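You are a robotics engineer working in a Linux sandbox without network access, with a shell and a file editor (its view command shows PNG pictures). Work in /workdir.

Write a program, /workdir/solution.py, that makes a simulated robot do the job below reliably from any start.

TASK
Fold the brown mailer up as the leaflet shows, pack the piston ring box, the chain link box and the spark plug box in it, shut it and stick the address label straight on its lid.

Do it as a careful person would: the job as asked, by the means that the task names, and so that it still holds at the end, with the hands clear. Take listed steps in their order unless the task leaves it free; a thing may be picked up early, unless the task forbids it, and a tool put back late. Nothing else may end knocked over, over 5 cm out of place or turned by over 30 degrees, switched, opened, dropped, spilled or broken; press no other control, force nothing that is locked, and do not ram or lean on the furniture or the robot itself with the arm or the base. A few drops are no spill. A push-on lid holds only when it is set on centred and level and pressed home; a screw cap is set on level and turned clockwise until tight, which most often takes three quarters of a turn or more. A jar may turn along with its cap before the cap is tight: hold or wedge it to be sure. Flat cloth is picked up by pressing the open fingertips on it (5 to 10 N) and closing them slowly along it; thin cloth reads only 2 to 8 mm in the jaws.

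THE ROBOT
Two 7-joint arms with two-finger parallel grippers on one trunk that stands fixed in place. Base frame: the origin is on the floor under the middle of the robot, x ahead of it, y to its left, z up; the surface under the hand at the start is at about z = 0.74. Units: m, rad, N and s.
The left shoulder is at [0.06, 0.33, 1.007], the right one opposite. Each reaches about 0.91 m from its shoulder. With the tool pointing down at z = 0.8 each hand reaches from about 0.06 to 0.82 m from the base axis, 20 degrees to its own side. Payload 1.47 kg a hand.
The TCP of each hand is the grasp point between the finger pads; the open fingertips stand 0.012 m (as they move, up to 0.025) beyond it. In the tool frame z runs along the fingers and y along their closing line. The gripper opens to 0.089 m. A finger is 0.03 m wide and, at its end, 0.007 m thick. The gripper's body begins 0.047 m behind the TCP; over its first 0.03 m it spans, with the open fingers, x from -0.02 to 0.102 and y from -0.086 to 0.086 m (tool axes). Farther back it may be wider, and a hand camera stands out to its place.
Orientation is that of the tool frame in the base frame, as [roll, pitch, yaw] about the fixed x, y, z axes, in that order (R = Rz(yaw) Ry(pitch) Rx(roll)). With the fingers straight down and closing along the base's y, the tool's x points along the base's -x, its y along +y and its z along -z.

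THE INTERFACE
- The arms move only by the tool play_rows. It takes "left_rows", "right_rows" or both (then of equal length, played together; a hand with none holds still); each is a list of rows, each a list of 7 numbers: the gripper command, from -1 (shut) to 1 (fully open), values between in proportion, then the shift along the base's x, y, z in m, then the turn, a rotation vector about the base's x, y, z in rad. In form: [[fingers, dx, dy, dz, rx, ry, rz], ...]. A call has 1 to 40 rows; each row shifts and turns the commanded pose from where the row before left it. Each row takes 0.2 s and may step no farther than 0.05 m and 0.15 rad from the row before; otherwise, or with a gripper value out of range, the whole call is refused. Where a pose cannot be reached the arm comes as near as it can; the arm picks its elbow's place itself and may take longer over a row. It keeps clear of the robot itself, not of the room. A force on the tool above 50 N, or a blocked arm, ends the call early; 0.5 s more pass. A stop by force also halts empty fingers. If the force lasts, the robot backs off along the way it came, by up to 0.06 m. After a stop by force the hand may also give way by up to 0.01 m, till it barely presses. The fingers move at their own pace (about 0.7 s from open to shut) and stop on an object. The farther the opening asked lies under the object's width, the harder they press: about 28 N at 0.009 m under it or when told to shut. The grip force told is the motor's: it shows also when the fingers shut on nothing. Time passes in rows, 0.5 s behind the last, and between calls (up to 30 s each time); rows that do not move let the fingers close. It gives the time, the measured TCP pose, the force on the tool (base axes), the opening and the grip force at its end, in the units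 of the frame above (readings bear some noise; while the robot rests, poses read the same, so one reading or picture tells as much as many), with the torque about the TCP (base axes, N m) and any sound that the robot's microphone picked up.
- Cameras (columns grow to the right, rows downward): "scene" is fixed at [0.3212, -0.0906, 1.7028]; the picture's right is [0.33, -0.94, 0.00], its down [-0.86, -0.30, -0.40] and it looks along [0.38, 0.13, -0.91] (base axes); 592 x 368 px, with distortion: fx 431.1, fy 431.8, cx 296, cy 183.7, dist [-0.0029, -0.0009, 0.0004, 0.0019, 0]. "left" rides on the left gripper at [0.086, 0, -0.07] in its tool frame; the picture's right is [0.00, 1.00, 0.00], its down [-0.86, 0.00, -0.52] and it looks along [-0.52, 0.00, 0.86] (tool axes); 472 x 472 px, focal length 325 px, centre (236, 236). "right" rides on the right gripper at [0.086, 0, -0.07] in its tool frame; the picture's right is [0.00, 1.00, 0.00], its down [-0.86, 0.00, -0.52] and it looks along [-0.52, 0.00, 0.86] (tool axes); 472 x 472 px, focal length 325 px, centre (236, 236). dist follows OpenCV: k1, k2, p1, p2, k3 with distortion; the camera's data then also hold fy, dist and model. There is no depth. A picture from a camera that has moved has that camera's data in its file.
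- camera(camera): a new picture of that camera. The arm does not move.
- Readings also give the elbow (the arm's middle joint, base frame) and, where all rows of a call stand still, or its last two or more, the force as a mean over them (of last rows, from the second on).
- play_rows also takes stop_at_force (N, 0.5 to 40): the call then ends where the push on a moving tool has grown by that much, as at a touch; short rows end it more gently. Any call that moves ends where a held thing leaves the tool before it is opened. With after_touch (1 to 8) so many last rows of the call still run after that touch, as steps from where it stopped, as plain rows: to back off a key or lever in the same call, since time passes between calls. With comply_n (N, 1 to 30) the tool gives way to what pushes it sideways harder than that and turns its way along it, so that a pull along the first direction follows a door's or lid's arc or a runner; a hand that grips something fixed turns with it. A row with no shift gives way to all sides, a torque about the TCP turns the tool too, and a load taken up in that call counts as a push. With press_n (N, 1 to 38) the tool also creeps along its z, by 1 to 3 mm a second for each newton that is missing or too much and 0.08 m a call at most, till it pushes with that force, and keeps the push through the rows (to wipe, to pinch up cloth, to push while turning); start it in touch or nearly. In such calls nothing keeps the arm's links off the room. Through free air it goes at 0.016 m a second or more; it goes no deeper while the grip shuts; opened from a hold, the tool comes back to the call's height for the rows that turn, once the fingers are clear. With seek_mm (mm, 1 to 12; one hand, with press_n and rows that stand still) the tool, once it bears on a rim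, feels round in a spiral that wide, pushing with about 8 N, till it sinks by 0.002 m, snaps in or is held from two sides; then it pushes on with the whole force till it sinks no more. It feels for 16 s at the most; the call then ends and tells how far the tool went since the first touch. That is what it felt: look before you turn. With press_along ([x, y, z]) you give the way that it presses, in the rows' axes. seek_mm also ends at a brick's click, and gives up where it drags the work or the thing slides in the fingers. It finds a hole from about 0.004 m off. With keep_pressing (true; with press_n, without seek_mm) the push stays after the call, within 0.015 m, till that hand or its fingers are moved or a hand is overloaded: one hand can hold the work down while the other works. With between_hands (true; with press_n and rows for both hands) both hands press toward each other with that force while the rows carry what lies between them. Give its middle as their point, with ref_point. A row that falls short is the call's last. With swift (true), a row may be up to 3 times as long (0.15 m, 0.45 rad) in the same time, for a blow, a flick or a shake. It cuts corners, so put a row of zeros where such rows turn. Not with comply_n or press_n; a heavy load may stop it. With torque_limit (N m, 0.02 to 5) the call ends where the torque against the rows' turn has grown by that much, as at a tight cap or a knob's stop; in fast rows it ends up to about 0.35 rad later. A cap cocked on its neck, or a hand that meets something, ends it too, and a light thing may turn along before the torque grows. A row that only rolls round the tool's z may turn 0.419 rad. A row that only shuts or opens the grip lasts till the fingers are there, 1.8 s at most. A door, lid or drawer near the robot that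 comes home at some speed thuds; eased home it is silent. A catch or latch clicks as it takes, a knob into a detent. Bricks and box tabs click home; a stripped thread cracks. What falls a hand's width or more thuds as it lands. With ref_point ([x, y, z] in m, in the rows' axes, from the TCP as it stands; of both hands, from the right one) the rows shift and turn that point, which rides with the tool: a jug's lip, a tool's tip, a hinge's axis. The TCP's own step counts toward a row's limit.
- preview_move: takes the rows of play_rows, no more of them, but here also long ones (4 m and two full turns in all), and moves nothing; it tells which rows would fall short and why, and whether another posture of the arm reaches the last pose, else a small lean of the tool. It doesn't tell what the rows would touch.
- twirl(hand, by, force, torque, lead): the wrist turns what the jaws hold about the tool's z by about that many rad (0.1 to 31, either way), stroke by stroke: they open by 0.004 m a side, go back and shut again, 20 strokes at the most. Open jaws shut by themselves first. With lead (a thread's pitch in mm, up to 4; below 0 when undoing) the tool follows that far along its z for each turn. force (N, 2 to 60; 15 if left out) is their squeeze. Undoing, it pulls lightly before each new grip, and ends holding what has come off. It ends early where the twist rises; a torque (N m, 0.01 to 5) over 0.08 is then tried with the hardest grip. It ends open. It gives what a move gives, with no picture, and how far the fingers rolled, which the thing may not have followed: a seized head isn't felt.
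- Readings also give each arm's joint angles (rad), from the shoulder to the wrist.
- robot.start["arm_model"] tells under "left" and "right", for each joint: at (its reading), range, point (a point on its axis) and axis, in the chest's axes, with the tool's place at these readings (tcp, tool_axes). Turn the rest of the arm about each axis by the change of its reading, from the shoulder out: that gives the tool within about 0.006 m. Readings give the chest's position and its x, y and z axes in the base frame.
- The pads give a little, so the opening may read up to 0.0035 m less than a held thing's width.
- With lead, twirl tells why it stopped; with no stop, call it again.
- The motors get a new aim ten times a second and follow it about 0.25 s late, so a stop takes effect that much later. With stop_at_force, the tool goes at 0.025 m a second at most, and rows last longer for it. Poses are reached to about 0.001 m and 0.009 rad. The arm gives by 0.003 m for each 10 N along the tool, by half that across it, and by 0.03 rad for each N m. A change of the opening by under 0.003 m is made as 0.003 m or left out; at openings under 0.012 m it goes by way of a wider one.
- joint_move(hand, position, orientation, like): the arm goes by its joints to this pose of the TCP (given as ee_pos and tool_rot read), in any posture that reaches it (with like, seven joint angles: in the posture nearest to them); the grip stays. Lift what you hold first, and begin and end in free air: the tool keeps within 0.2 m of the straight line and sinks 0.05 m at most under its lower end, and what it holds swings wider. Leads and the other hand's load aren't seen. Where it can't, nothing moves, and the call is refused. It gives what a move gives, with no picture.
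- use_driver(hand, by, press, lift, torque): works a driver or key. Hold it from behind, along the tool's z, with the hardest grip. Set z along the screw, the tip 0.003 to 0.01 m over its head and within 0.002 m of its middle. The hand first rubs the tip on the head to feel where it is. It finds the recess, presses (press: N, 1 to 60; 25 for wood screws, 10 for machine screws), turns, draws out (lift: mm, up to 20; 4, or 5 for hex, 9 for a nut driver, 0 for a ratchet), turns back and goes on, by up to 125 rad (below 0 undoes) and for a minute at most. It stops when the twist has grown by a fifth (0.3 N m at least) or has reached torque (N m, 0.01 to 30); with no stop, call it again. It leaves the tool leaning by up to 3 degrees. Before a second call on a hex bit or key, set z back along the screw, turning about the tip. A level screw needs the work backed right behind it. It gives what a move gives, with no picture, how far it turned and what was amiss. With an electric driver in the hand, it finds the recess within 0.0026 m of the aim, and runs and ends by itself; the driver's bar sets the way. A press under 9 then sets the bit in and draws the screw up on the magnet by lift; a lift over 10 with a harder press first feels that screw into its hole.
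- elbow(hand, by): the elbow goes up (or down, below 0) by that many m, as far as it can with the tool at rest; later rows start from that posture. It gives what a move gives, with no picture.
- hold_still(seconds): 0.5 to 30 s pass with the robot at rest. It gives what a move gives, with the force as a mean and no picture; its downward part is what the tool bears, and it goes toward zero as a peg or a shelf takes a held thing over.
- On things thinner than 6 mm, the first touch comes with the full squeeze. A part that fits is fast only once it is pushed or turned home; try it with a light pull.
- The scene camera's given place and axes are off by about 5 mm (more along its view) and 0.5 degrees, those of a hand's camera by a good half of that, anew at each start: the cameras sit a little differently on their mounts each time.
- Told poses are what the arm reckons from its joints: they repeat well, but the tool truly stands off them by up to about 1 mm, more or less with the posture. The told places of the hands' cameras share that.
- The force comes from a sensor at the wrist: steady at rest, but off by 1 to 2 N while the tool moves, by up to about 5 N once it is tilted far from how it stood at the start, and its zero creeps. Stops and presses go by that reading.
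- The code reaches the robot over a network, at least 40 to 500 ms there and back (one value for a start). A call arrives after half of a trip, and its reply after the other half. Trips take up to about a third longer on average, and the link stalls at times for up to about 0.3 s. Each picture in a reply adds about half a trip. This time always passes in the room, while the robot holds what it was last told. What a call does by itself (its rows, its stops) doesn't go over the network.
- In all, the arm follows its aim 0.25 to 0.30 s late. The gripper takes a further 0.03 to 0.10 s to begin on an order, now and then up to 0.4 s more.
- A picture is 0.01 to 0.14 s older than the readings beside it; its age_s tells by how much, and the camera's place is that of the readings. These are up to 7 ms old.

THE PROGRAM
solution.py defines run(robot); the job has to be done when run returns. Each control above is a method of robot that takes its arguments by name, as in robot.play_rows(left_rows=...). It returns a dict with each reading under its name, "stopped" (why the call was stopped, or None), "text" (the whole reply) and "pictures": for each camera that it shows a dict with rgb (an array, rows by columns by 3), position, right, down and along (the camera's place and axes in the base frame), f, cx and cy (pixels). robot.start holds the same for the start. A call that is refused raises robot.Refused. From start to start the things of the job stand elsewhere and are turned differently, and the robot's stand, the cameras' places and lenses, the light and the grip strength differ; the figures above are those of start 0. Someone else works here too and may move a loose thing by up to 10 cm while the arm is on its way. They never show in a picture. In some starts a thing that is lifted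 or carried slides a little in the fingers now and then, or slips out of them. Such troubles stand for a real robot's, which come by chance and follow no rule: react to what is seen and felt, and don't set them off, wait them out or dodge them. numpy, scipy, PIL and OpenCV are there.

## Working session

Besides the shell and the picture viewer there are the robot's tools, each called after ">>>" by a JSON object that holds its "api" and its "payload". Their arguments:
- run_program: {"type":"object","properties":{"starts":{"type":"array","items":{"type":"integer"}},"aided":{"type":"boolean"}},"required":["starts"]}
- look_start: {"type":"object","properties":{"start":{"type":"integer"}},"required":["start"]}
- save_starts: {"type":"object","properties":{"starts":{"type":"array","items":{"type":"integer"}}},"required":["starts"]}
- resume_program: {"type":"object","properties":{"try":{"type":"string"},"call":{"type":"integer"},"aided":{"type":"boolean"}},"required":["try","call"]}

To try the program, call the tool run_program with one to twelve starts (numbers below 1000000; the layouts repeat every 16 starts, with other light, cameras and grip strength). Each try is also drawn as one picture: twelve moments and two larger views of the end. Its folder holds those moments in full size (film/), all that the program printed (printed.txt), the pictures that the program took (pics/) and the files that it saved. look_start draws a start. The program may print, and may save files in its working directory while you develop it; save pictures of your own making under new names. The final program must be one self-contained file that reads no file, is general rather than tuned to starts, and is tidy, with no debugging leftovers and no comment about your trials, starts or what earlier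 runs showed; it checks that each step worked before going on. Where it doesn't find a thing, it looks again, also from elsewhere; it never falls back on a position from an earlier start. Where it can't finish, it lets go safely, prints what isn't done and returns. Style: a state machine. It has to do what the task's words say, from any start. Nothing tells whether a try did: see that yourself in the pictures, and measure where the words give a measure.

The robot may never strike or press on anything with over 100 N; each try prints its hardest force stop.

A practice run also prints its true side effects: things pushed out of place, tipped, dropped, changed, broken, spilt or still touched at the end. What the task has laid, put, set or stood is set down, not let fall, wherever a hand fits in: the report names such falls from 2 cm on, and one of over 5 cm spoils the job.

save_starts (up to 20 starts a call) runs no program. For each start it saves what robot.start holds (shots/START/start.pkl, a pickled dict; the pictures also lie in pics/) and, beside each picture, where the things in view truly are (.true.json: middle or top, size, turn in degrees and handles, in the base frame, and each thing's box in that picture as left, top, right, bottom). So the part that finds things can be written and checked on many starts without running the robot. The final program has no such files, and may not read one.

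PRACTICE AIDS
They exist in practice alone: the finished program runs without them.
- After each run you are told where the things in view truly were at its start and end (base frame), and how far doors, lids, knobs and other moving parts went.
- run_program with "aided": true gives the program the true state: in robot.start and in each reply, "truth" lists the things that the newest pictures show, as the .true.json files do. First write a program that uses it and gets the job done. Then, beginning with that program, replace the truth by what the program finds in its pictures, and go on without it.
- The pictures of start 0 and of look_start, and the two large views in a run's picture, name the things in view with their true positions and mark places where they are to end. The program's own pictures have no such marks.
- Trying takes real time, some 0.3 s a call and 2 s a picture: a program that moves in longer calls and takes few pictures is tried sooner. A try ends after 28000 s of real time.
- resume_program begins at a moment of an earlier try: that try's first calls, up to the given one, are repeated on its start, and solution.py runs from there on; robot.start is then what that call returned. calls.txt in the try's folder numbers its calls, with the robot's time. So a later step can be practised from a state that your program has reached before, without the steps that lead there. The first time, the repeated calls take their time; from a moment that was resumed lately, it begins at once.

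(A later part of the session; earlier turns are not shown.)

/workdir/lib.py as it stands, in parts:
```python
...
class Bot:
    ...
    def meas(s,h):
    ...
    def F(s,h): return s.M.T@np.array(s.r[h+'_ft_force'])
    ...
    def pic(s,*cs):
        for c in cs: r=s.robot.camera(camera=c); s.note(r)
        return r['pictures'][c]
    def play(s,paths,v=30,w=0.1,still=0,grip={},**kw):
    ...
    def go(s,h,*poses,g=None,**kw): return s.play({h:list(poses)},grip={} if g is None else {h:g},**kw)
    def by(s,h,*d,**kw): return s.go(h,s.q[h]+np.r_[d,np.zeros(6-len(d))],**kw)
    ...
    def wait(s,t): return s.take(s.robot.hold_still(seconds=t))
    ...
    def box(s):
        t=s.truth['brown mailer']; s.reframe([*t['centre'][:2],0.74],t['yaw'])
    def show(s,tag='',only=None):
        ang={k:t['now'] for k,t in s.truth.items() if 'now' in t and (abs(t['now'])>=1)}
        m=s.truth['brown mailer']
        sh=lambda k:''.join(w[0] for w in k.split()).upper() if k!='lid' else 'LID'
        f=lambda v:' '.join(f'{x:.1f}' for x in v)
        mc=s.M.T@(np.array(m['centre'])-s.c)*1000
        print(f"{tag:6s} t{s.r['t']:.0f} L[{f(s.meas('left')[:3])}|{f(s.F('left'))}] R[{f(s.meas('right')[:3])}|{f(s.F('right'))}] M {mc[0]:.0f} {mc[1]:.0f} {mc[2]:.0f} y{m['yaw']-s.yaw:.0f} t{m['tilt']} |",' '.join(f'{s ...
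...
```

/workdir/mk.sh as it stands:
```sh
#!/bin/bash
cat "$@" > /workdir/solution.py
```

>>> {"api": "run_program", "payload": {"starts": [14], "aided": true}}

```text
start 14: the program ran to its end; ended at 101 s after 28 calls; force stops 0; side effects: parcel is still touched; picture: runs/009_start14/film.png
truly, at the start (base frame, m): brown mailer middle [0.528, 0.063, 0.741], turned -91.0 degrees; piston ring box middle [0.742, 0.257, 0.748], turned -129.0 degrees; brown mailer inside top [0.532, 0.062, 0.743], turned -91.0 degrees; chain link box middle [0.659, 0.275, 0.748], turned -154.0 degrees; spark plug box middle [0.634, 0.371, 0.75], turned 124.0 degrees; address label middle [0.582, -0.234, 0.815], turned -118.0 degrees; brown mailer right front ear middle [0.442, -0.047, 0.741], turned to -0.0 degrees (shut 90.0, open 0.0); brown mailer right wall top middle [0.525, -0.095, 0.741], turned to 0.0 degrees (shut 90.0, open 0.0); brown mailer right inner wall middle [0.525, -0.129, 0.741], turned to 0.0 degrees (shut 90.0, open 0.0); brown mailer right outer wall middle [0.526, -0.06, 0.741], turned to -0.0 degrees (shut 90.0, open 0.0); new camshaft middle [0.43, 0.676, 0.768], turned -90.0 degrees; brown mailer right back ear middle [0.61, -0.05, 0.741], turned to 0.0 degrees (shut 90.0, open 0.0); brown mailer front wall middle [0.443, 0.064, 0.741], turned to 0.0 degrees (shut 90.0, open 0.0); label feeder middle [0.625, -0.257, 0.777], turned -118.0 degrees; new cylinder barrel middle [0.44, 0.528, 0.778], turned -90.0 degrees; dowel block middle [0.43, 0.757, 0.749], turned -90.0 degrees
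truly, at the end (base frame, m): brown mailer middle [0.535, 0.062, 0.741], turned -88.0 degrees; piston ring box middle [0.742, 0.257, 0.748], turned -129.0 degrees; brown mailer inside top [0.539, 0.062, 0.743], turned -88.0 degrees; chain link box middle [0.659, 0.275, 0.748], turned -154.0 degrees; spark plug box middle [0.634, 0.371, 0.75], turned 124.0 degrees; address label middle [0.582, -0.234, 0.815], turned -118.0 degrees; brown mailer front wall middle [0.45, 0.059, 0.742], turned to 0.3 degrees (shut 90.0, open 0.0); brown mailer left outer wall middle [0.53, 0.185, 0.742], turned to 0.0 degrees (shut 90.0, open 0.0); brown mailer back wall middle [0.62, 0.065, 0.741], turned to 0.0 degrees (shut 90.0, open 0.0); brown mailer left back ear middle [0.615, 0.177, 0.742], turned to 0.0 degrees (shut 90.0, open 0.0); brown mailer right front ear middle [0.455, -0.052, 0.742], turned to 0.0 degrees (shut 90.0, open 0.0); brown mailer left front ear middle [0.446, 0.17, 0.742], turned to 0.0 degrees (shut 90.0, open 0.0); brown mailer left inner wall middle [0.528, 0.254, 0.742], turned to -0.0 degrees (shut 90.0, open 0.0); brown mailer right outer wall middle [0.539, -0.06, 0.742], turned to 0.0 degrees (shut 90.0, open 0.0); brown mailer left lid wing middle [0.7, 0.171, 0.741], turned to 0.0 degrees (shut 90.0, open 0.0); brown mailer lid middle [0.704, 0.069, 0.742], turned to -0.0 degrees (shut 90.0, open 0.0)
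truly, parts that move: brown mailer right front ear turns from 90 (shut) to 0 (open) degrees: -0 at the start, -0 to -0 on the way, 0 at the end; brown mailer right wall top turns from 90 (shut) to 0 (open) degrees: 0 at the start, 0 to 0 on the way, -0 at the end; brown mailer right inner wall turns from 90 (shut) to 0 (open) degrees: 0 at the start, 0 to 0 on the way, 0 at the end; brown mailer right outer wall turns from 90 (shut) to 0 (open) degrees: -0 at the start, -0 to -0 on the way, 0 at the end; brown mailer right back ear turns from 90 (shut) to 0 (open) degrees: 0 at the start, 0 to 0 on the way, 0 at the end; brown mailer front wall turns from 90 (shut) to 0 (open) degrees: 0 at the start, 0 to 5.8 on the way, 0.3 at the end; brown mailer left outer wall turns from 90 (shut) to 0 (open) degrees: -0 at the start, -0 to -0 on the way, 0 at the end; brown mailer left wall top turns from 90 (shut) to 0 (open) degrees: 0 at the start, 0 to 0 on the way, 0 at the end
press  t13 L[-40.2 23.9 9.2|-1.4 -1.0 12.9] R[45.3 -127.1 5.0|-0.2 0.2 -0.2] M 0 0 1 y0 t0 | 
in     t18 L[-41.0 25.8 9.5|-1.3 2.6 10.9] R[45.3 -115.5 -0.2|2.4 -7.9 4.3] M -0 6 1 y2 t0 | 
4      t19 L[-41.0 26.0 9.5|-1.3 2.8 11.2] R[46.0 -114.8 2.0|2.0 -5.3 -0.8] M -0 7 1 y3 t0 | FW=2
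8      t21 L[-40.9 26.1 9.5|-1.4 2.9 10.9] R[46.4 -113.5 6.8|2.4 -4.2 -0.9] M -0 7 1 y3 t0 | FW=6
12     t22 L[-40.9 26.1 9.5|-1.4 2.6 11.0] R[44.5 -110.8 13.2|-0.1 -0.0 -0.3] M -0 7 1 y3 t0 | 
16     t23 L[-40.9 26.1 9.5|-1.5 2.9 11.3] R[44.9 -109.8 17.3|-0.3 0.2 -0.3] M -0 7 1 y3 t0 | 
20     t25 L[-40.9 26.0 9.5|-1.2 2.7 11.2] R[44.7 -109.0 21.6|-0.2 0.2 -0.1] M -0 7 1 y3 t0 | 
25     t26 L[-40.9 26.0 9.5|-1.2 2.6 11.1] R[44.3 -107.8 26.3|-0.1 0.3 -0.2] M -0 7 1 y3 t0 | 
30     t28 L[-40.8 26.0 9.5|-1.3 2.6 11.2] R[44.2 -105.3 31.5|-0.1 0.1 -0.1] M -0 7 1 y3 t0 | 
38     t30 L[-40.8 26.0 9.5|-1.1 2.5 11.0] R[44.4 -100.9 38.5|-0.3 0.1 -0.1] M -0 7 1 y3 t0 | 
46     t32 L[-40.8 25.9 9.5|-1.3 2.6 11.4] R[45.0 -96.4 45.3|-0.1 0.1 0.0] M -0 7 1 y3 t0 | 
dn     t34 L[-40.8 25.9 9.5|-1.2 2.2 11.3] R[44.8 -96.4 25.6|-0.1 -0.1 0.0] M -0 7 1 y3 t0 | 
th70   t36 L[-40.8 25.9 9.5|-1.2 2.5 11.5] R[44.9 -82.6 30.2|0.0 0.0 -0.2] M -0 7 1 y3 t0 | 
rel    t38 L[-40.8 25.9 9.5|-1.3 2.4 11.2] R[44.7 -115.4 30.1|-0.0 0.1 -0.1] M 1 7 1 y3 t0 | 
th90   t42 L[-40.7 25.8 9.5|-1.1 2.3 11.2] R[45.1 -58.1 30.3|-0.1 0.3 -0.2] M 1 7 1 y3 t0 | 
rel    t45 L[-40.7 25.8 9.5|-1.2 2.2 11.3] R[44.9 -114.6 30.6|-0.1 0.3 -0.1] M 1 7 1 y3 t0 | 
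wait   t56 L[-40.7 25.7 9.5|-1.1 1.9 11.4] R[44.9 -114.6 30.5|-0.1 0.2 -0.1] M 1 7 1 y3 t0 | 
th110  t60 L[-40.6 25.6 9.5|-1.0 2.0 11.3] R[44.4 -46.9 30.5|-0.1 0.2 -0.2] M 1 7 1 y3 t0 | 
rel    t63 L[-40.6 25.5 9.5|-1.2 1.9 11.9] R[45.3 -115.4 30.2|-0.0 0.3 -0.2] M 1 7 1 y3 t0 | 
th130  t68 L[-40.6 25.4 9.5|-1.3 2.0 11.6] R[44.5 -33.5 30.1|-0.0 0.2 0.0] M 1 7 1 y3 t0 | 
rel    t71 L[-40.6 25.4 9.5|-1.3 1.6 11.6] R[44.6 -115.0 30.1|-0.0 0.5 0.0] M 1 7 1 y3 t0 | 
th150  t77 L[-40.6 25.4 9.5|-0.9 1.7 11.9] R[44.7 -22.6 22.5|0.2 0.2 -0.1] M 1 7 1 y3 t0 | 
rel    t80 L[-40.5 25.3 9.5|-1.0 1.5 11.7] R[44.6 -115.2 21.7|0.1 0.5 0.2] M 1 7 1 y3 t0 | 
wait   t101 L[-40.5 25.3 9.4|-1.2 1.4 12.0] R[44.6 -115.2 21.7|-0.0 0.2 0.1] M 1 7 1 y3 t0 |
```

```bash
cd /workdir
cat > e.py <<'EOF'
def run(robot):
    b=Bot(robot); b.box()
    b.play({'left':[[-200,-50,250,0,0,-90],[-70,0,150,-20,0,-90],[-70,0,12,-20,0,-90]],'right':[[200,-50,250,0,0,270],[70,0,150,20,0,270],[70,0,12,20,0,270]]},grip={'left':0,'right':0},w=0.14)
    b.pic('scene')
    b.play({'left':[[-70,0,3,-20,0,-90]],'right':[[70,0,3,20,0,270]]},v=2,still=2); b.show('press')
    b.play({'left':[[-70,-45,3,-20,0,-90]],'right':[[70,-45,3,20,0,270]]},v=4,still=2); b.show('drag')
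    b.play({'left':[[-70,-40,40,-20,0,-90]],'right':[[70,-40,40,20,0,270]]},v=10,still=2); b.show('up')
    b.box()
    b.play({'left':[[-40,25,40,-30,0,-90],[-40,25,10,-30,0,-90]],'right':[[150,-100,150,0,0,0],[45,-135,40,0,-40,0]]},w=0.14)
    b.go('left',[-40,25,1,-30,0,-90],v=2)
    b.go('right',[45,-135,-14,0,-40,0],[45,-112,-14,0,-40,0],v=6); b.show('under')
    def at(th,r=50):
        t=np.radians(th); l=max(-40+0*th,min(0,-40+(th-50))); a=np.radians(l)
        return [45,-54-r*np.cos(t)-1.5*np.sin(t)-7*np.cos(a),1.5+r*np.sin(t)-1.5*np.cos(t)+7*np.sin(a),0,l,0]
    th0=0
    for th in (20,45,90,110,130,150):
        b.go('right',*[at(t) for t in np.linspace(th0,th,8)],v=5,still=3); b.show(f'th{th}')
        th0=max(0,th-70)
        b.go('right',*[at(t) for t in np.linspace(th,th0,8)],v=8,still=3); b.show('rel')
        if th==90: b.wait(10); b.show('wait')
    b.wait(20); b.show('wait')
EOF
./mk.sh lib.py e.py
```

```text
(no output)
```

>>> {"api": "run_program", "payload": {"starts": [13], "aided": true}}

```text
start 13: the program ran to its end; ended at 98 s after 23 calls; force stops 0; side effects: parcel is still touched; picture: runs/010_start13/film.png
truly, at the start (base frame, m): brown mailer middle [0.459, -0.053, 0.741], turned -94.0 degrees; piston ring box middle [0.447, 0.264, 0.748], turned -10.0 degrees; brown mailer inside top [0.463, -0.053, 0.743], turned -94.0 degrees; chain link box middle [0.726, 0.177, 0.748], turned 61.0 degrees; spark plug box middle [0.581, 0.235, 0.75], turned -64.0 degrees; address label middle [0.638, -0.281, 0.815], turned -114.0 degrees; brown mailer right outer wall middle [0.45, -0.175, 0.741], turned to -0.0 degrees (shut 90.0, open 0.0); brown mailer right wall top middle [0.447, -0.21, 0.741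], turned to 0.0 degrees (shut 90.0, open 0.0); brown mailer right front ear middle [0.367, -0.158, 0.741], turned to -0.0 degrees (shut 90.0, open 0.0); brown mailer right inner wall middle [0.445, -0.244, 0.741], turned to 0.0 degrees (shut 90.0, open 0.0); brown mailer right back ear middle [0.535, -0.17, 0.741], turned to 0.0 degrees (shut 90.0, open 0.0); brown mailer front wall middle [0.374, -0.047, 0.741], turned to 0.0 degrees (shut 90.0, open 0.0); brown mailer left inner wall middle [0.473, 0.138, 0.741], turned to 0.0 degrees (shut 90.0, open 0.0); new cylinder barrel middle [0.44, 0.428, 0.778], turned -90.0 degrees; brown mailer back wall middle [0.544, -0.059, 0.741], turned to -0.0 degrees (shut 90.0, open 0.0); brown mailer left wall top middle [0.47, 0.104, 0.741], turned to 0.0 degrees (shut 90.0, open 0.0)
truly, at the end (base frame, m): brown mailer middle [0.432, -0.052, 0.741], turned -95.0 degrees; piston ring box middle [0.447, 0.264, 0.748], turned -10.0 degrees; brown mailer inside top [0.436, -0.052, 0.743], turned -95.0 degrees; chain link box middle [0.726, 0.177, 0.748], turned 61.0 degrees; spark plug box middle [0.581, 0.235, 0.75], turned -64.0 degrees; address label middle [0.638, -0.281, 0.815], turned -114.0 degrees; brown mailer left outer wall middle [0.442, 0.07, 0.741], turned to 0.0 degrees (shut 90.0, open 0.0); brown mailer back wall middle [0.518, -0.059, 0.741], turned to 0.0 degrees (shut 90.0, open 0.0); brown mailer front wall middle [0.347, -0.045, 0.742], turned to 0.0 degrees (shut 90.0, open 0.0); brown mailer left back ear middle [0.525, 0.052, 0.742], turned to 0.0 degrees (shut 90.0, open 0.0); brown mailer right front ear middle [0.339, -0.156, 0.742], turned to 0.0 degrees (shut 90.0, open 0.0); brown mailer left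 wall top middle [0.445, 0.105, 0.742], turned to -0.0 degrees (shut 90.0, open 0.0); brown mailer left front ear middle [0.357, 0.066, 0.742], turned to 0.0 degrees (shut 90.0, open 0.0); brown mailer right outer wall middle [0.422, -0.174, 0.742], turned to 0.0 degrees (shut 90.0, open 0.0); brown mailer left inner wall middle [0.448, 0.139, 0.742], turned to -0.0 degrees (shut 90.0, open 0.0); brown mailer right wall top middle [0.42, -0.209, 0.742], turned to -0.0 degrees (shut 90.0, open 0.0)
truly, parts that move: brown mailer right outer wall turns from 90 (shut) to 0 (open) degrees: -0 at the start, -0 to -0 on the way, 0 at the end; brown mailer right wall top turns from 90 (shut) to 0 (open) degrees: 0 at the start, 0 to 0 on the way, -0 at the end; brown mailer right front ear turns from 90 (shut) to 0 (open) degrees: -0 at the start, -0 to -0 on the way, 0 at the end; brown mailer right inner wall turns from 90 (shut) to 0 (open) degrees: 0 at the start, 0 to 0 on the way, -0 at the end; brown mailer right back ear turns from 90 (shut) to 0 (open) degrees: 0 at the start, 0 to 0 on the way, 0 at the end; brown mailer front wall turns from 90 (shut) to 0 (open) degrees: 0 at the start, 0 to 0 on the way, 0 at the end; brown mailer left inner wall turns from 90 (shut) to 0 (open) degrees: 0 at the start, 0 to 0 on the way, -0 at the end; brown mailer back wall turns from 90 (shut) to 0 (open) degrees: -0 at the start, -0 to -0 on the way, 0 at the end
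 L[-69.4 -40.1 39.5|-0.2 -0.5 -0.2] R[70.1 -40.5 40.3|-0.1 -0.1 0.4] M -0 -27 1 y-1 t0 | 
   !! right hand out of reach, approached as far as the arm can: row 2 (row 2: the arm would meet the robot's body; short by 0.013 m and 0.052 rad)
   !! right hand out of reach, approached as far as the arm can: row 1 (row 1: the arm would meet the robot's body; short by 0.006 m and 0.017 rad)
under  t25 L[-38.8 24.9 4.1|-1.0 -1.7 7.4] R[70.3 -126.6 66.7|0.3 0.8 0.4] M 1 0 1 y0 t0 | 
   !! right hand out of reach, approached as far as the arm can: row 1 (row 1: the arm would meet the robot's body; short by 0.005 m and 0.017 rad)
th20   t26 L[-38.8 24.9 4.1|-0.9 -1.7 7.5] R[70.3 -126.6 66.7|0.3 0.7 0.4] M 1 0 1 y0 t0 | 
   !! right hand out of reach, approached as far as the arm can: row 1 (row 1: the arm would meet the robot's body; short by 0.008 m and 0.017 rad)
rel    t27 L[-38.8 24.9 4.1|-1.0 -1.7 7.4] R[70.3 -126.6 66.7|0.3 0.7 0.4] M 1 0 1 y0 t0 | 
   !! right hand out of reach, approached as far as the arm can: row 1 (row 1: the arm would meet the robot's body; short by 0.005 m and 0.017 rad)
th45   t28 L[-38.8 24.9 4.1|-0.9 -1.6 7.4] R[70.3 -126.6 66.7|0.3 0.7 0.4] M 1 0 1 y0 t0 | 
   !! right hand out of reach, approached as far as the arm can: row 1 (row 1: the arm would meet the robot's body; short by 0.008 m and 0.017 rad)
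rel    t29 L[-38.8 24.9 4.1|-0.9 -1.6 7.5] R[70.3 -126.6 66.7|0.4 0.8 0.3] M 1 0 1 y0 t0 | 
   !! right hand out of reach, approached as far as the arm can: row 1 (row 1: the arm would meet the robot's body; short by 0.005 m and 0.017 rad)
th90   t30 L[-38.7 24.9 4.1|-0.9 -1.6 7.5] R[70.3 -126.6 66.7|0.3 0.8 0.5] M 1 0 1 y0 t0 | 
rel    t36 L[-38.7 25.0 4.2|-0.7 -1.5 6.7] R[45.5 -107.2 12.4|0.2 0.4 0.4] M 1 0 1 y0 t0 | 
wait   t47 L[-38.7 25.0 4.2|-0.5 -1.2 6.6] R[45.4 -107.2 12.4|0.2 0.5 0.4] M 1 0 1 y0 t0 | 
th110  t52 L[-38.6 25.1 4.2|-0.4 -1.2 6.8] R[45.1 -45.3 48.8|-0.1 0.4 0.0] M 1 0 1 y0 t0 | 
rel    t57 L[-38.6 25.1 4.2|-0.4 -1.2 6.6] R[45.8 -98.5 28.5|0.2 0.6 0.1] M 1 0 1 y0 t0 | 
th130  t63 L[-38.6 25.1 4.2|-0.4 -1.2 6.6] R[45.6 -30.0 40.7|0.3 0.4 0.0] M 1 0 1 y0 t0 | 
rel    t67 L[-38.6 25.1 4.2|-0.3 -1.1 6.5] R[45.5 -86.6 41.0|0.4 0.6 0.3] M 1 0 1 y0 t0 | 
th150  t73 L[-38.6 25.1 4.2|-0.3 -1.2 6.5] R[45.5 -18.4 27.8|0.2 0.4 0.1] M 1 0 1 y0 t0 | 
rel    t77 L[-38.6 25.1 4.2|-0.3 -1.0 6.5] R[45.0 -71.1 49.2|0.1 0.4 0.3] M 1 0 1 y0 t0 | 
wait   t98 L[-38.6 25.2 4.2|-0.2 -0.9 6.5] R[45.1 -71.1 49.2|0.1 0.4 0.3] M 1 0 1 y0 t0 |
```

```bash
cd /workdir; head -4 runs/010_start13/printed.txt
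```

```text
press  t6 L[-69.6 -0.1 4.0|0.2 -0.8 2.8] R[69.9 0.0 4.1|0.6 -0.9 3.4] M 0 0 1 y0 t0 | 
drag   t10 L[-69.6 -44.8 4.0|-0.0 0.3 2.7] R[70.5 -44.8 3.9|0.1 1.2 3.7] M -0 -27 1 y-1 t0 | 
up     t12 L[-69.4 -40.1 39.5|-0.2 -0.5 -0.2] R[70.1 -40.5 40.3|-0.1 -0.1 0.4] M -0 -27 1 y-1 t0 | 
   !! right hand out of reach, approached as far as the arm can: row 2 (row 2: the arm would meet the robot's body; short by 0.013 m and 0.052 rad)
```

View /workdir/runs/010_start13/film.png

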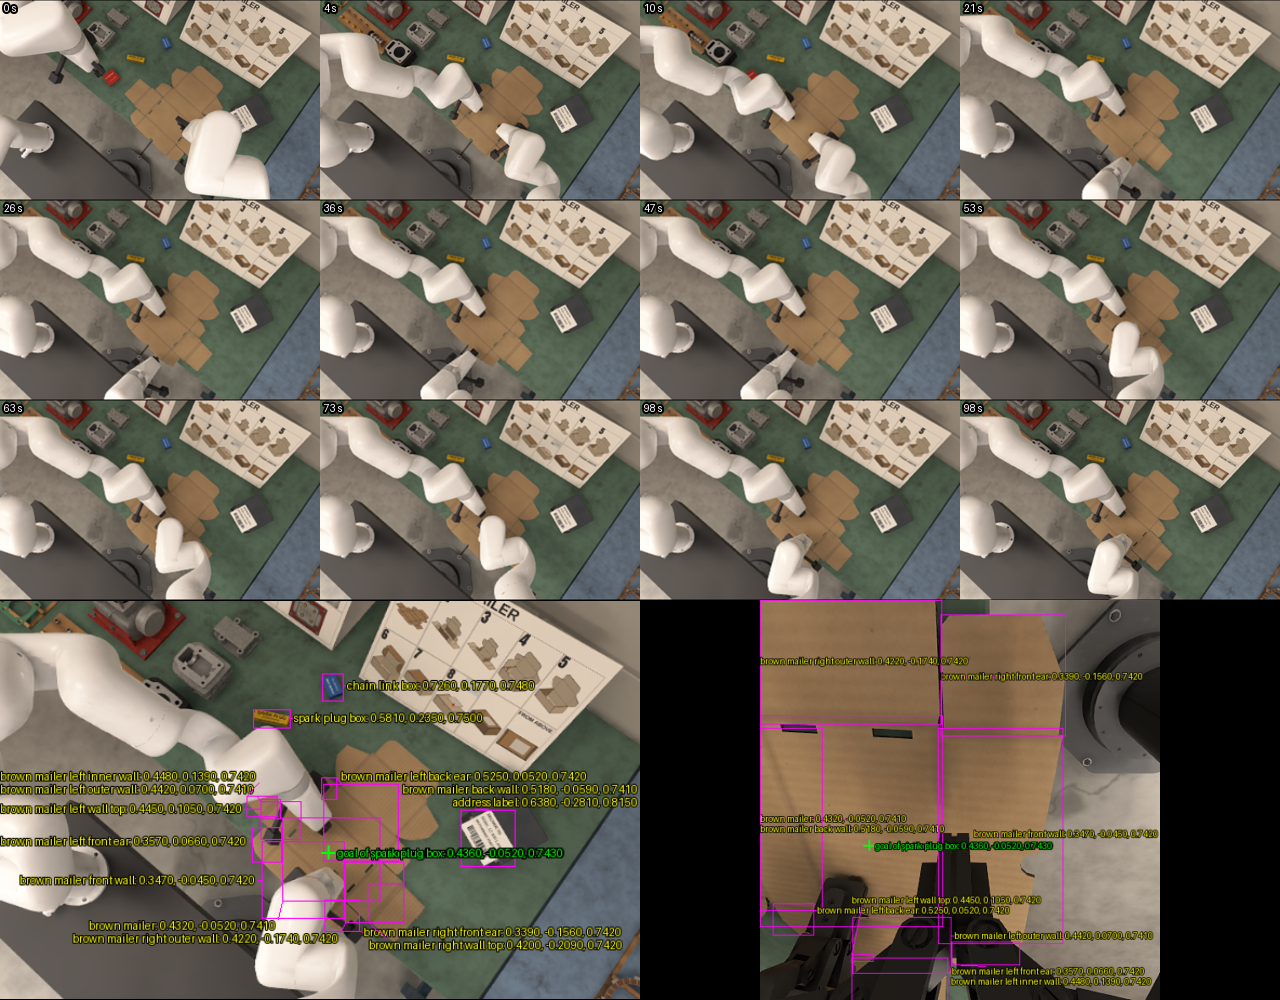

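```bash
cd /workdir; cat > e.py <<'EOF'
def run(robot):
    b=Bot(robot); b.box()
    b.play({'left':[[-250,-50,250,0,0,-90],[-110,0,150,0,0,-90],[-110,0,6,0,0,-90]],'right':[[200,-50,250,0,0,270],[110,0,150,0,0,270],[110,0,6,0,0,270]]},grip={'left':0,'right':0},w=0.14)
    b.pic('scene')
    def both(y,z,l=0,**kw): b.play({'left':[[-110,y,z,-l,0,-90]],'right':[[110,y,z,l,0,270]]},**kw)
    both(0,1,v=2,still=2); b.show('press')
    both(-25,1,v=4,still=1); b.show('drag')
    both(-25,-2,v=2,still=2); b.show('press')
    both(-50,-2,v=4,still=1); b.show('drag')
    both(-47,40,v=10)
    b.box()
    b.play({'left':[[-40,25,40,-30,0,-90],[-40,25,10,-30,0,-90]],'right':[[150,-100,150,0,0,0],[45,-135,40,0,-35,0]]},w=0.14)
    b.go('left',[-40,25,-2,-30,0,-90],v=2)
    b.go('right',[45,-135,-12,0,-35,0],[45,-112,-12,0,-35,0],v=6); b.show('under')
    def at(th,r=52):
        t=np.radians(th); l=max(-35,min(0,-35+(th-50))); a=np.radians(l)
        return [45,-54-r*np.cos(t)-1.5*np.sin(t)-7*np.cos(a),1.5+r*np.sin(t)-1.5*np.cos(t)+7*np.sin(a),0,l,0]
    th0=0
    for th in (20,45,90,110,130,150):
        b.go('right',*[at(t) for t in np.linspace(th0,th,8)],v=5,still=3); b.show(f'th{th}')
        th0=max(0,th-70)
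        b.go('right',*[at(t) for t in np.linspace(th,th0,8)],v=8,still=3); b.show('rel')
        if th==90: b.wait(10); b.show('wait')
    b.wait(20); b.show('wait')
EOF
./mk.sh lib.py e.py
```

```text
(no output)
```

>>> {"api": "run_program", "payload": {"starts": [15], "aided": true}}

```text
start 15: the program ran to its end; ended at 119 s after 24 calls; force stops 0; side effects: parcel is still touched; picture: runs/011_start15/film.png
truly, at the start (base frame, m): brown mailer middle [0.562, 0.033, 0.741], turned -107.0 degrees; piston ring box middle [0.671, 0.363, 0.748], turned 52.0 degrees; brown mailer inside top [0.565, 0.032, 0.743], turned -107.0 degrees; chain link box middle [0.773, 0.255, 0.748], turned -103.0 degrees; spark plug box middle [0.773, 0.358, 0.75], turned 93.0 degrees; address label middle [0.692, -0.324, 0.815], turned -97.0 degrees; brown mailer right inner wall middle [0.505, -0.15, 0.741], turned to 0.0 degrees (shut 90.0, open 0.0); brown mailer right wall top middle [0.515, -0.117, 0.741], turned to 0.0 degrees (shut 90.0, open 0.0); brown mailer right front ear middle [0.449, -0.049, 0.741], turned to -0.0 degrees (shut 90.0, open 0.0); brown mailer right outer wall middle [0.526, -0.084, 0.741], turned to -0.0 degrees (shut 90.0, open 0.0); brown mailer right back ear middle [0.609, -0.098, 0.741], turned to 0.0 degrees (shut 90.0, open 0.0); brown mailer left front ear middle [0.514, 0.164, 0.741], turned to -0.0 degrees (shut 90.0, open 0.0); brown mailer front wall middle [0.48, 0.058, 0.741], turned to 0.0 degrees (shut 90.0, open 0.0); brown mailer left wall top middle [0.608, 0.183, 0.741], turned to 0.0 degrees (shut 90.0, open 0.0); brown mailer left inner wall middle [0.618, 0.216, 0.741], turned to 0.0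 degrees (shut 90.0, open 0.0); brown mailer left outer wall middle [0.598, 0.15, 0.741], turned to -0.0 degrees (shut 90.0, open 0.0)
truly, at the end (base frame, m): brown mailer middle [0.532, 0.043, 0.741], turned -105.0 degrees; piston ring box middle [0.671, 0.363, 0.748], turned 52.0 degrees; brown mailer inside top [0.536, 0.042, 0.743], turned -105.0 degrees; chain link box middle [0.773, 0.255, 0.748], turned -103.0 degrees; spark plug box middle [0.773, 0.358, 0.75], turned 93.0 degrees; address label middle [0.692, -0.324, 0.815], turned -97.0 degrees; brown mailer left outer wall middle [0.564, 0.161, 0.742], turned to 0.2 degrees (shut 90.0, open 0.0); brown mailer front wall middle [0.451, 0.065, 0.749], turned to 13.2 degrees (shut 90.0, open 0.0); brown mailer back wall middle [0.615, 0.02, 0.741], turned to 0.0 degrees (shut 90.0, open 0.0); brown mailer left back ear middle [0.642, 0.128, 0.742], turned to 0.0 degrees (shut 90.0, open 0.0); brown mailer right front ear middle [0.422, -0.043, 0.748], turned to 0.1 degrees (shut 90.0, open 0.0); brown mailer left wall top middle [0.573, 0.195, 0.742], turned to 0.1 degrees (shut 90.0, open 0.0); brown mailer left front ear middle [0.481, 0.172, 0.748], turned to 0.0 degrees (shut 90.0, open 0.0); brown mailer right outer wall middle [0.5, -0.075, 0.741], turned to -0.0 degrees (shut 90.0, open 0.0); brown mailer left inner wall middle [0.582, 0.228, 0.742], turned to -0.0 degrees (shut 90.0, open 0.0); brown mailer lid middle [0.696, -0.002, 0.742], turned to -0.0 degrees (shut 90.0, open 0.0)
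truly, parts that move: brown mailer right inner wall turns from 90 (shut) to 0 (open) degrees: 0 at the start, 0 to 0 on the way, 0 at the end; brown mailer right wall top turns from 90 (shut) to 0 (open) degrees: 0 at the start, 0 to 0.1 on the way, 0.1 at the end; brown mailer right front ear turns from 90 (shut) to 0 (open) degrees: -0 at the start, -0 to 0.1 on the way, 0.1 at the end; brown mailer right outer wall turns from 90 (shut) to 0 (open) degrees: -0 at the start, -0 to 0.1 on the way, -0 at the end; brown mailer right back ear turns from 90 (shut) to 0 (open) degrees: 0 at the start, 0 to 0 on the way, 0 at the end; brown mailer left front ear turns from 90 (shut) to 0 (open) degrees: -0 at the start, -0 to -0 on the way, 0 at the end; brown mailer front wall turns from 90 (shut) to 0 (open) degrees: 0 at the start, 0 to 32.1 on the way, 13.2 at the end; brown mailer left wall top turns from 90 (shut) to 0 (open) degrees: 0 at the start, 0 to 0.1 on the way, 0.1 at the end
press  t7 L[-109.8 0.3 2.7|-0.6 -1.4 3.8] R[109.6 0.3 3.1|1.4 -1.0 3.8] M 0 0 1 y0 t0 | 
drag   t9 L[-109.7 -24.2 2.9|-0.2 0.8 4.7] R[110.0 -23.9 2.8|0.9 2.6 4.5] M 0 -18 1 y0 t0 | 
press  t11 L[-109.6 -24.1 2.7|-1.2 -0.3 9.7] R[110.0 -24.0 2.7|3.0 0.4 10.3] M 0 -18 1 y0 t0 | 
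drag   t13 L[-109.9 -46.9 2.4|-1.0 2.1 8.9] R[109.5 -47.0 3.0|1.3 3.1 9.0] M -1 -38 1 y0 t0 | 
under  t32 L[-41.0 28.6 3.9|-1.1 1.3 8.6] R[45.0 -114.9 -12.5|2.6 -3.9 0.6] M -1 7 1 y1 t0 | 
th20   t35 L[-40.9 28.6 5.2|-1.2 1.2 10.7] R[45.6 -109.7 13.1|1.0 -2.1 -3.0] M -0 8 3 y1 t2 | BW=2 FW=12
rel    t38 L[-41.0 28.6 4.1|-1.0 1.4 8.6] R[44.8 -112.1 -4.1|-0.3 0.4 -0.1] M -0 8 1 y1 t0 | FW=2
th45   t42 L[-40.3 29.1 5.4|-0.1 2.7 9.8] R[45.6 -99.1 32.2|2.1 -3.8 -2.2] M 0 9 3 y2 t2 | BW=2 FW=32
rel    t46 L[-40.4 28.8 4.1|-0.2 2.4 8.3] R[44.8 -112.2 -3.8|-0.0 -1.6 0.8] M -0 8 1 y2 t0 | FW=7
th90   t51 L[-40.4 28.6 4.0|-0.7 1.6 8.9] R[44.4 -63.0 54.0|0.1 0.1 -0.4] M -0 8 1 y2 t0 | FW=14
rel    t56 L[-40.4 28.6 4.0|-0.7 1.3 9.0] R[44.7 -109.5 13.6|-0.1 0.3 0.2] M -0 8 1 y2 t0 | FW=13
wait   t67 L[-40.3 28.5 4.0|-0.7 1.2 9.1] R[44.8 -109.5 13.6|-0.1 0.3 0.2] M -0 8 1 y2 t0 | FW=13
th110  t73 L[-40.3 28.5 4.0|-0.7 1.3 9.1] R[44.8 -45.1 50.8|0.1 -0.5 0.1] M -0 8 1 y2 t0 | FW=13
rel    t77 L[-40.3 28.5 4.0|-0.7 1.0 9.1] R[45.4 -100.3 29.9|0.1 0.6 0.4] M -0 8 1 y2 t0 | FW=13
th130  t83 L[-40.2 28.4 4.0|-0.6 1.1 9.1] R[45.1 -28.8 42.6|-0.3 0.1 -0.1] M -0 8 1 y2 t0 | FW=13
rel    t88 L[-40.2 28.3 4.0|-0.7 0.9 9.2] R[45.0 -87.8 42.9|-0.2 -0.1 0.0] M -0 8 1 y2 t0 | FW=13
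th150  t93 L[-39.9 28.0 3.9|-0.8 0.5 9.0] R[45.1 -17.2 29.0|-0.0 -0.2 0.3] M -0 8 1 y2 t0 | FW=13
rel    t98 L[-39.9 28.1 3.9|-0.9 0.6 9.0] R[44.9 -71.7 52.1|0.3 -0.2 -0.4] M -0 8 1 y2 t0 | FW=13
wait   t119 L[-39.7 28.0 3.9|-0.7 0.4 9.0] R[44.7 -71.7 52.2|0.2 -0.1 -0.3] M -0 8 1 y2 t0 | FW=13
```

```bash
cd /workdir; cat > e.py <<'EOF'
def run(robot):
    b=Bot(robot); b.box()
    b.go('right',[230,-50,250,0,0,270],[230,-110,50,0,0,270],g=0)
    def probe(lx,ly,az,z0):
        b.go('right',[230,-110,z0+8,lx,ly,az],w=0.14); b.go('right',[230,-110,z0,lx,ly,az],v=4)
        b.by('right',0,0,-25,stop_at_force=1.5,v=1); b.by('right',0,0,-0.7,still=3)
        m=b.meas('right'); print('probe',lx,ly,az,'z %.2f lean %.1f %.1f F %.1f'%(m[2],m[3],m[4],b.F('right')[2])); b.by('right',0,0,15)
    for l in (0,5,10,20,30,40,48): probe(l,0,270,3+l*0.15)
    b.go('right',[230,-110,120,0,0,180],w=0.14)
    for l in (10,20,30,45,55): probe(l,0,180,3+l*0.3)
    b.go('right',[200,-100,150,0,0,0],w=0.14)
    b.play({'left':[[-250,0,250,0,0,180],[35,25,150,-30,10,180],[35,25,14,-30,10,180]],'right':[[150,-130,150,20,0,0],[100,-130,150,20,-10,0],[50,-130,100,10,-10,0]]},grip={'left':0,'right':89},w=0.14)
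EOF
./mk.sh lib.py e.py
```

```text
(no output)
```

>>> {"api": "run_program", "payload": {"starts": [14], "aided": true}}

```text
start 14: the program ran to its end; ended at 98 s after 64 calls; force stops 0; side effects: none; picture: runs/012_start14/film.png
truly, at the start (base frame, m): brown mailer middle [0.528, 0.063, 0.741], turned -91.0 degrees; piston ring box middle [0.742, 0.257, 0.748], turned -129.0 degrees; brown mailer inside top [0.532, 0.062, 0.743], turned -91.0 degrees; chain link box middle [0.659, 0.275, 0.748], turned -154.0 degrees; spark plug box middle [0.634, 0.371, 0.75], turned 124.0 degrees; address label middle [0.582, -0.234, 0.815], turned -118.0 degrees; brown mailer right front ear middle [0.442, -0.047, 0.741], turned to -0.0 degrees (shut 90.0, open 0.0); brown mailer right wall top middle [0.525, -0.095, 0.741], turned to 0.0 degrees (shut 90.0, open 0.0); brown mailer right inner wall middle [0.525, -0.129, 0.741], turned to 0.0 degrees (shut 90.0, open 0.0); brown mailer right outer wall middle [0.526, -0.06, 0.741], turned to -0.0 degrees (shut 90.0, open 0.0); new camshaft middle [0.43, 0.676, 0.768], turned -90.0 degrees; brown mailer right back ear middle [0.61, -0.05, 0.741], turned to 0.0 degrees (shut 90.0, open 0.0); brown mailer front wall middle [0.443, 0.064, 0.741], turned to 0.0 degrees (shut 90.0, open 0.0); label feeder middle [0.625, -0.257, 0.777], turned -118.0 degrees; new cylinder barrel middle [0.44, 0.528, 0.778], turned -90.0 degrees; dowel block middle [0.43, 0.757, 0.749], turned -90.0 degrees
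truly, at the end (base frame, m): brown mailer middle [0.528, 0.063, 0.741], turned -91.0 degrees; piston ring box middle [0.742, 0.257, 0.748], turned -129.0 degrees; brown mailer inside top [0.532, 0.062, 0.743], turned -91.0 degrees; chain link box middle [0.659, 0.275, 0.748], turned -154.0 degrees; spark plug box middle [0.634, 0.371, 0.75], turned 124.0 degrees; address label middle [0.582, -0.234, 0.815], turned -118.0 degrees; brown mailer back wall middle [0.613, 0.061, 0.741], turned to -0.0 degrees (shut 90.0, open 0.0); brown mailer right back ear middle [0.61, -0.05, 0.741], turned to 0.0 degrees (shut 90.0, open 0.0); brown mailer right outer wall middle [0.526, -0.06, 0.741], turned to -0.0 degrees (shut 90.0, open 0.0); brown mailer front wall middle [0.443, 0.064, 0.741], turned to 0.0 degrees (shut 90.0, open 0.0); brown mailer right wall top middle [0.525, -0.095, 0.741], turned to 0.0 degrees (shut 90.0, open 0.0); brown mailer right front ear middle [0.442, -0.047, 0.741], turned to -0.0 degrees (shut 90.0, open 0.0); brown mailer lid middle [0.697, 0.06, 0.741], turned to -0.0 degrees (shut 90.0, open 0.0); brown mailer left back ear middle [0.614, 0.172, 0.741], turned to 0.0 degrees (shut 90.0, open 0.0); brown mailer left outer wall middle [0.53, 0.185, 0.741], turned to -0.0 degrees (shut 90.0, open 0.0); brown mailer right lid wing middle [0.696, -0.043, 0.741], turned to 0.0 degrees (shut 90.0, open 0.0)
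truly, parts that move: brown mailer right front ear turns from 90 (shut) to 0 (open) degrees: -0 at the start, -0 to -0 on the way, -0 at the end; brown mailer right wall top turns from 90 (shut) to 0 (open) degrees: 0 at the start, 0 to 0 on the way, 0 at the end; brown mailer right inner wall turns from 90 (shut) to 0 (open) degrees: 0 at the start, 0 to 0 on the way, 0 at the end; brown mailer right outer wall turns from 90 (shut) to 0 (open) degrees: -0 at the start, -0 to -0 on the way, -0 at the end; brown mailer right back ear turns from 90 (shut) to 0 (open) degrees: 0 at the start, 0 to 0 on the way, 0 at the end; brown mailer front wall turns from 90 (shut) to 0 (open) degrees: 0 at the start, 0 to 0 on the way, 0 at the end; brown mailer back wall turns from 90 (shut) to 0 (open) degrees: -0 at the start, -0 to -0 on the way, -0 at the end; brown mailer right lid wing turns from 90 (shut) to 0 (open) degrees: 0 at the start, 0 to 0 on the way, 0 at the end
probe 0 0 270 z -0.20 lean -0.0 0.1 F 2.8
probe 5 0 270 z 0.19 lean 4.9 0.0 F 2.8
probe 10 0 270 z 0.16 lean 9.8 -0.0 F 2.5
probe 20 0 270 z 1.27 lean 19.9 -0.0 F 3.8
probe 30 0 270 z 2.16 lean 29.9 -0.0 F 3.6
probe 40 0 270 z 2.95 lean 40.1 -0.1 F 3.4
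probe 48 0 270 z 4.38 lean 48.2 0.2 F 3.4
probe 10 0 180 z 2.17 lean 10.0 -0.2 F 3.7
probe 20 0 180 z 4.98 lean 20.0 0.0 F 3.7
probe 30 0 180 z 6.94 lean 29.8 -0.0 F 3.6
probe 45 0 180 z 10.54 lean 45.2 0.0 F 3.6
probe 55 0 180 z 12.23 lean 55.5 -0.1 F 4.2
```

```bash
cd /workdir
cat > e.py <<'EOF'
def run(robot):
    b=Bot(robot); b.box()
    b.play({'left':[[-250,0,250,0,0,180],[25,10,150,-25,20,180],[25,10,12,-25,20,180]],'right':[[200,-100,250,0,0,0],[40,-130,150,10,0,0],[40,-127,5,0,-3,0]]},grip={'left':0,'right':0},w=0.14)
    b.pic('scene')
    b.go('left',[25,6,-6,-25,20,180],v=3,still=2); b.show('press')
    def at(y,z): return [40,y-6,z,0,-3,0]
    b.go('right',at(-120,-0.7),v=2); e=-116.5+13
    b.go('right',at(e,-1.5),v=3,still=2); b.show('in')
    t0=0
    for t1 in [10,20,35,50]:
        b.go('right',*[at(e+62*(1-np.cos(t))-6*np.sin(t),62*np.sin(t)) for t in np.radians(np.linspace(t0,t1,4)[1:])],v=6,still=1); b.show(f'{t1}'); t0=t1
    b.go('right',[40,-130,40,0,-35,0],v=8,still=2); b.show('rel')
    b.go('right',[40,-125,4,0,-35,0],[40,-105,4,0,-35,0],v=8,still=2); b.show('under')
    b.go('left',[25,10,30,-25,20,180],[-45,35,30,-35,10,180],[-45,33,0,-35,10,180],v=8)
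    def at(th,r=42):
        t=np.radians(th); l=max(-35,min(0,-35+(th-50))); a=np.radians(l)
        return [45,-52-r*np.cos(t)-1.5*np.sin(t)-6*np.cos(a),1.5+r*np.sin(t)-1.5*np.cos(t)+6*np.sin(a),0,l,0]
    th0=20
    for th in (70,90,110,130,150):
        b.go('right',*[at(t) for t in np.linspace(th0,th,8)],v=5,still=3); b.show(f'th{th}')
        th0=max(20,th-70)
        b.go('right',*[at(t) for t in np.linspace(th,th0,8)],v=8,still=3); b.show('rel')
        if th==90: b.wait(10); b.show('wait')
    b.wait(20); b.show('wait')
EOF
./mk.sh lib.py e.py
```

```text
(no output)
```

>>> {"api": "run_program", "payload": {"starts": [14], "aided": true}}

```text
start 14: the program ran to its end; ended at 105 s after 25 calls; force stops 0; side effects: parcel is still touched; picture: runs/013_start14/film.png
truly, at the start (base frame, m): brown mailer middle [0.528, 0.063, 0.741], turned -91.0 degrees; piston ring box middle [0.742, 0.257, 0.748], turned -129.0 degrees; brown mailer inside top [0.532, 0.062, 0.743], turned -91.0 degrees; chain link box middle [0.659, 0.275, 0.748], turned -154.0 degrees; spark plug box middle [0.634, 0.371, 0.75], turned 124.0 degrees; address label middle [0.582, -0.234, 0.815], turned -118.0 degrees; brown mailer right front ear middle [0.442, -0.047, 0.741], turned to -0.0 degrees (shut 90.0, open 0.0); brown mailer right wall top middle [0.525, -0.095, 0.741], turned to 0.0 degrees (shut 90.0, open 0.0); brown mailer right inner wall middle [0.525, -0.129, 0.741], turned to 0.0 degrees (shut 90.0, open 0.0); brown mailer right outer wall middle [0.526, -0.06, 0.741], turned to -0.0 degrees (shut 90.0, open 0.0); new camshaft middle [0.43, 0.676, 0.768], turned -90.0 degrees; brown mailer right back ear middle [0.61, -0.05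, 0.741], turned to 0.0 degrees (shut 90.0, open 0.0); brown mailer front wall middle [0.443, 0.064, 0.741], turned to 0.0 degrees (shut 90.0, open 0.0); label feeder middle [0.625, -0.257, 0.777], turned -118.0 degrees; new cylinder barrel middle [0.44, 0.528, 0.778], turned -90.0 degrees; dowel block middle [0.43, 0.757, 0.749], turned -90.0 degrees
truly, at the end (base frame, m): brown mailer middle [0.53, 0.062, 0.741], turned -91.0 degrees; piston ring box middle [0.742, 0.257, 0.748], turned -129.0 degrees; brown mailer inside top [0.534, 0.061, 0.743], turned -91.0 degrees; chain link box middle [0.659, 0.275, 0.748], turned -154.0 degrees; spark plug box middle [0.634, 0.371, 0.75], turned 124.0 degrees; address label middle [0.582, -0.234, 0.815], turned -118.0 degrees; brown mailer left back ear middle [0.616, 0.171, 0.742], turned to 0.0 degrees (shut 90.0, open 0.0); brown mailer left outer wall middle [0.532, 0.184, 0.742], turned to 0.0 degrees (shut 90.0, open 0.0); brown mailer front wall middle [0.445, 0.063, 0.742], turned to -0.0 degrees (shut 90.0, open 0.0); brown mailer back wall middle [0.616, 0.06, 0.741], turned to 0.0 degrees (shut 90.0, open 0.0); brown mailer right front ear middle [0.444, -0.048, 0.742], turned to 0.0 degrees (shut 90.0, open 0.0); brown mailer left wall top middle [0.533, 0.219, 0.742], turned to -0.0 degrees (shut 90.0, open 0.0); brown mailer right outer wall middle [0.527, -0.061, 0.742], turned to 0.0 degrees (shut 90.0, open 0.0); brown mailer left front ear middle [0.448, 0.174, 0.741], turned to 0.0 degrees (shut 90.0, open 0.0); brown mailer left inner wall middle [0.534, 0.253, 0.742], turned to -0.0 degrees (shut 90.0, open 0.0); brown mailer left lid wing middle [0.702, 0.161, 0.741], turned to 0.0 degrees (shut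 90.0, open 0.0)
truly, parts that move: brown mailer right front ear turns from 90 (shut) to 0 (open) degrees: -0 at the start, -0 to -0 on the way, 0 at the end; brown mailer right wall top turns from 90 (shut) to 0 (open) degrees: 0 at the start, 0 to 0 on the way, -0 at the end; brown mailer right inner wall turns from 90 (shut) to 0 (open) degrees: 0 at the start, 0 to 0 on the way, 0 at the end; brown mailer right outer wall turns from 90 (shut) to 0 (open) degrees: -0 at the start, -0 to -0 on the way, 0 at the end; brown mailer right back ear turns from 90 (shut) to 0 (open) degrees: 0 at the start, 0 to 0 on the way, 0 at the end; brown mailer front wall turns from 90 (shut) to 0 (open) degrees: 0 at the start, 0 to 0 on the way, -0 at the end; brown mailer left outer wall turns from 90 (shut) to 0 (open) degrees: -0 at the start, -0 to -0 on the way, 0 at the end; brown mailer left wall top turns from 90 (shut) to 0 (open) degrees: 0 at the start, 0 to 0 on the way, -0 at the end
press  t14 L[25.0 10.0 8.3|-5.4 -6.0 25.0] R[39.8 -127.4 4.9|-0.1 0.2 -0.1] M 1 0 1 y0 t0 | 
in     t18 L[25.0 10.2 8.2|-5.0 -5.5 24.7] R[37.7 -111.6 2.6|-0.0 -3.9 7.6] M 1 0 1 y0 t0 | 
10     t19 L[25.1 10.2 8.2|-4.6 -4.4 24.7] R[39.9 -109.9 11.4|-0.1 0.2 -0.3] M 1 0 1 y0 t0 | 
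20     t20 L[25.2 10.2 8.2|-4.5 -4.4 24.6] R[40.4 -108.5 21.7|-0.1 -0.0 -0.3] M 1 0 1 y0 t0 | 
35     t22 L[25.2 10.2 8.2|-4.7 -4.4 24.4] R[40.0 -102.1 36.3|0.2 0.1 -0.2] M 1 0 1 y0 t0 | 
50     t23 L[25.2 10.2 8.2|-4.2 -4.1 24.7] R[39.4 -92.6 48.1|-0.1 0.1 -0.4] M 1 0 1 y0 t0 | 
rel    t26 L[25.3 10.3 8.2|-4.4 -4.2 24.3] R[39.3 -130.3 40.0|0.3 0.3 -0.2] M 1 0 1 y0 t0 | 
under  t29 L[25.3 10.3 8.2|-4.1 -4.0 24.3] R[39.8 -105.6 5.2|-0.6 -0.5 1.5] M 1 0 1 y0 t0 | 
th70   t38 L[-44.1 34.6 10.7|-2.4 -6.8 21.5] R[44.6 -73.8 39.6|-0.0 0.1 -0.3] M 1 1 1 y0 t0 | 
rel    t41 L[-44.1 34.8 10.7|-2.2 -6.4 21.1] R[45.0 -97.5 11.7|0.3 0.3 -0.2] M 1 1 1 y0 t0 | 
th90   t46 L[-43.9 35.3 10.2|-1.9 -6.1 21.2] R[45.1 -58.8 43.1|-0.2 0.1 -0.1] M 1 1 1 y0 t0 | 
rel    t50 L[-43.8 35.4 10.2|-2.0 -5.4 20.7] R[45.5 -96.5 10.7|0.2 0.4 -0.3] M 1 1 1 y0 t0 | 
wait   t60 L[-43.6 35.9 10.3|-1.5 -4.8 20.4] R[45.3 -96.5 10.8|0.3 0.5 -0.3] M 1 1 1 y0 t0 | 
th110  t65 L[-43.7 35.7 10.6|-1.5 -4.5 20.1] R[45.2 -44.3 41.3|-0.1 0.1 0.1] M 1 1 1 y0 t0 | 
rel    t68 L[-43.7 35.8 10.5|-1.3 -4.1 19.9] R[45.4 -89.8 23.9|0.3 0.3 -0.3] M 1 1 1 y0 t0 | 
th130  t73 L[-43.7 35.9 10.5|-1.1 -3.9 20.1] R[45.2 -31.8 34.6|-0.0 0.2 0.0] M 1 2 1 y0 t0 | 
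rel    t76 L[-43.6 36.0 10.5|-1.2 -3.9 20.2] R[45.7 -79.6 34.6|0.5 0.4 -0.1] M 1 2 1 y0 t0 | 
th150  t81 L[-43.6 36.1 10.5|-1.0 -3.7 19.8] R[45.1 -22.1 23.5|-0.1 0.3 0.1] M 1 2 1 y0 t0 | 
rel    t84 L[-43.6 36.1 10.5|-0.9 -3.5 19.8] R[45.2 -67.0 42.2|0.1 0.4 -0.1] M 1 2 1 y0 t0 | 
wait   t104 L[-43.5 36.5 10.5|-0.8 -2.7 19.4] R[45.2 -66.9 42.2|0.2 0.2 0.1] M 1 2 1 y0 t0 |
```

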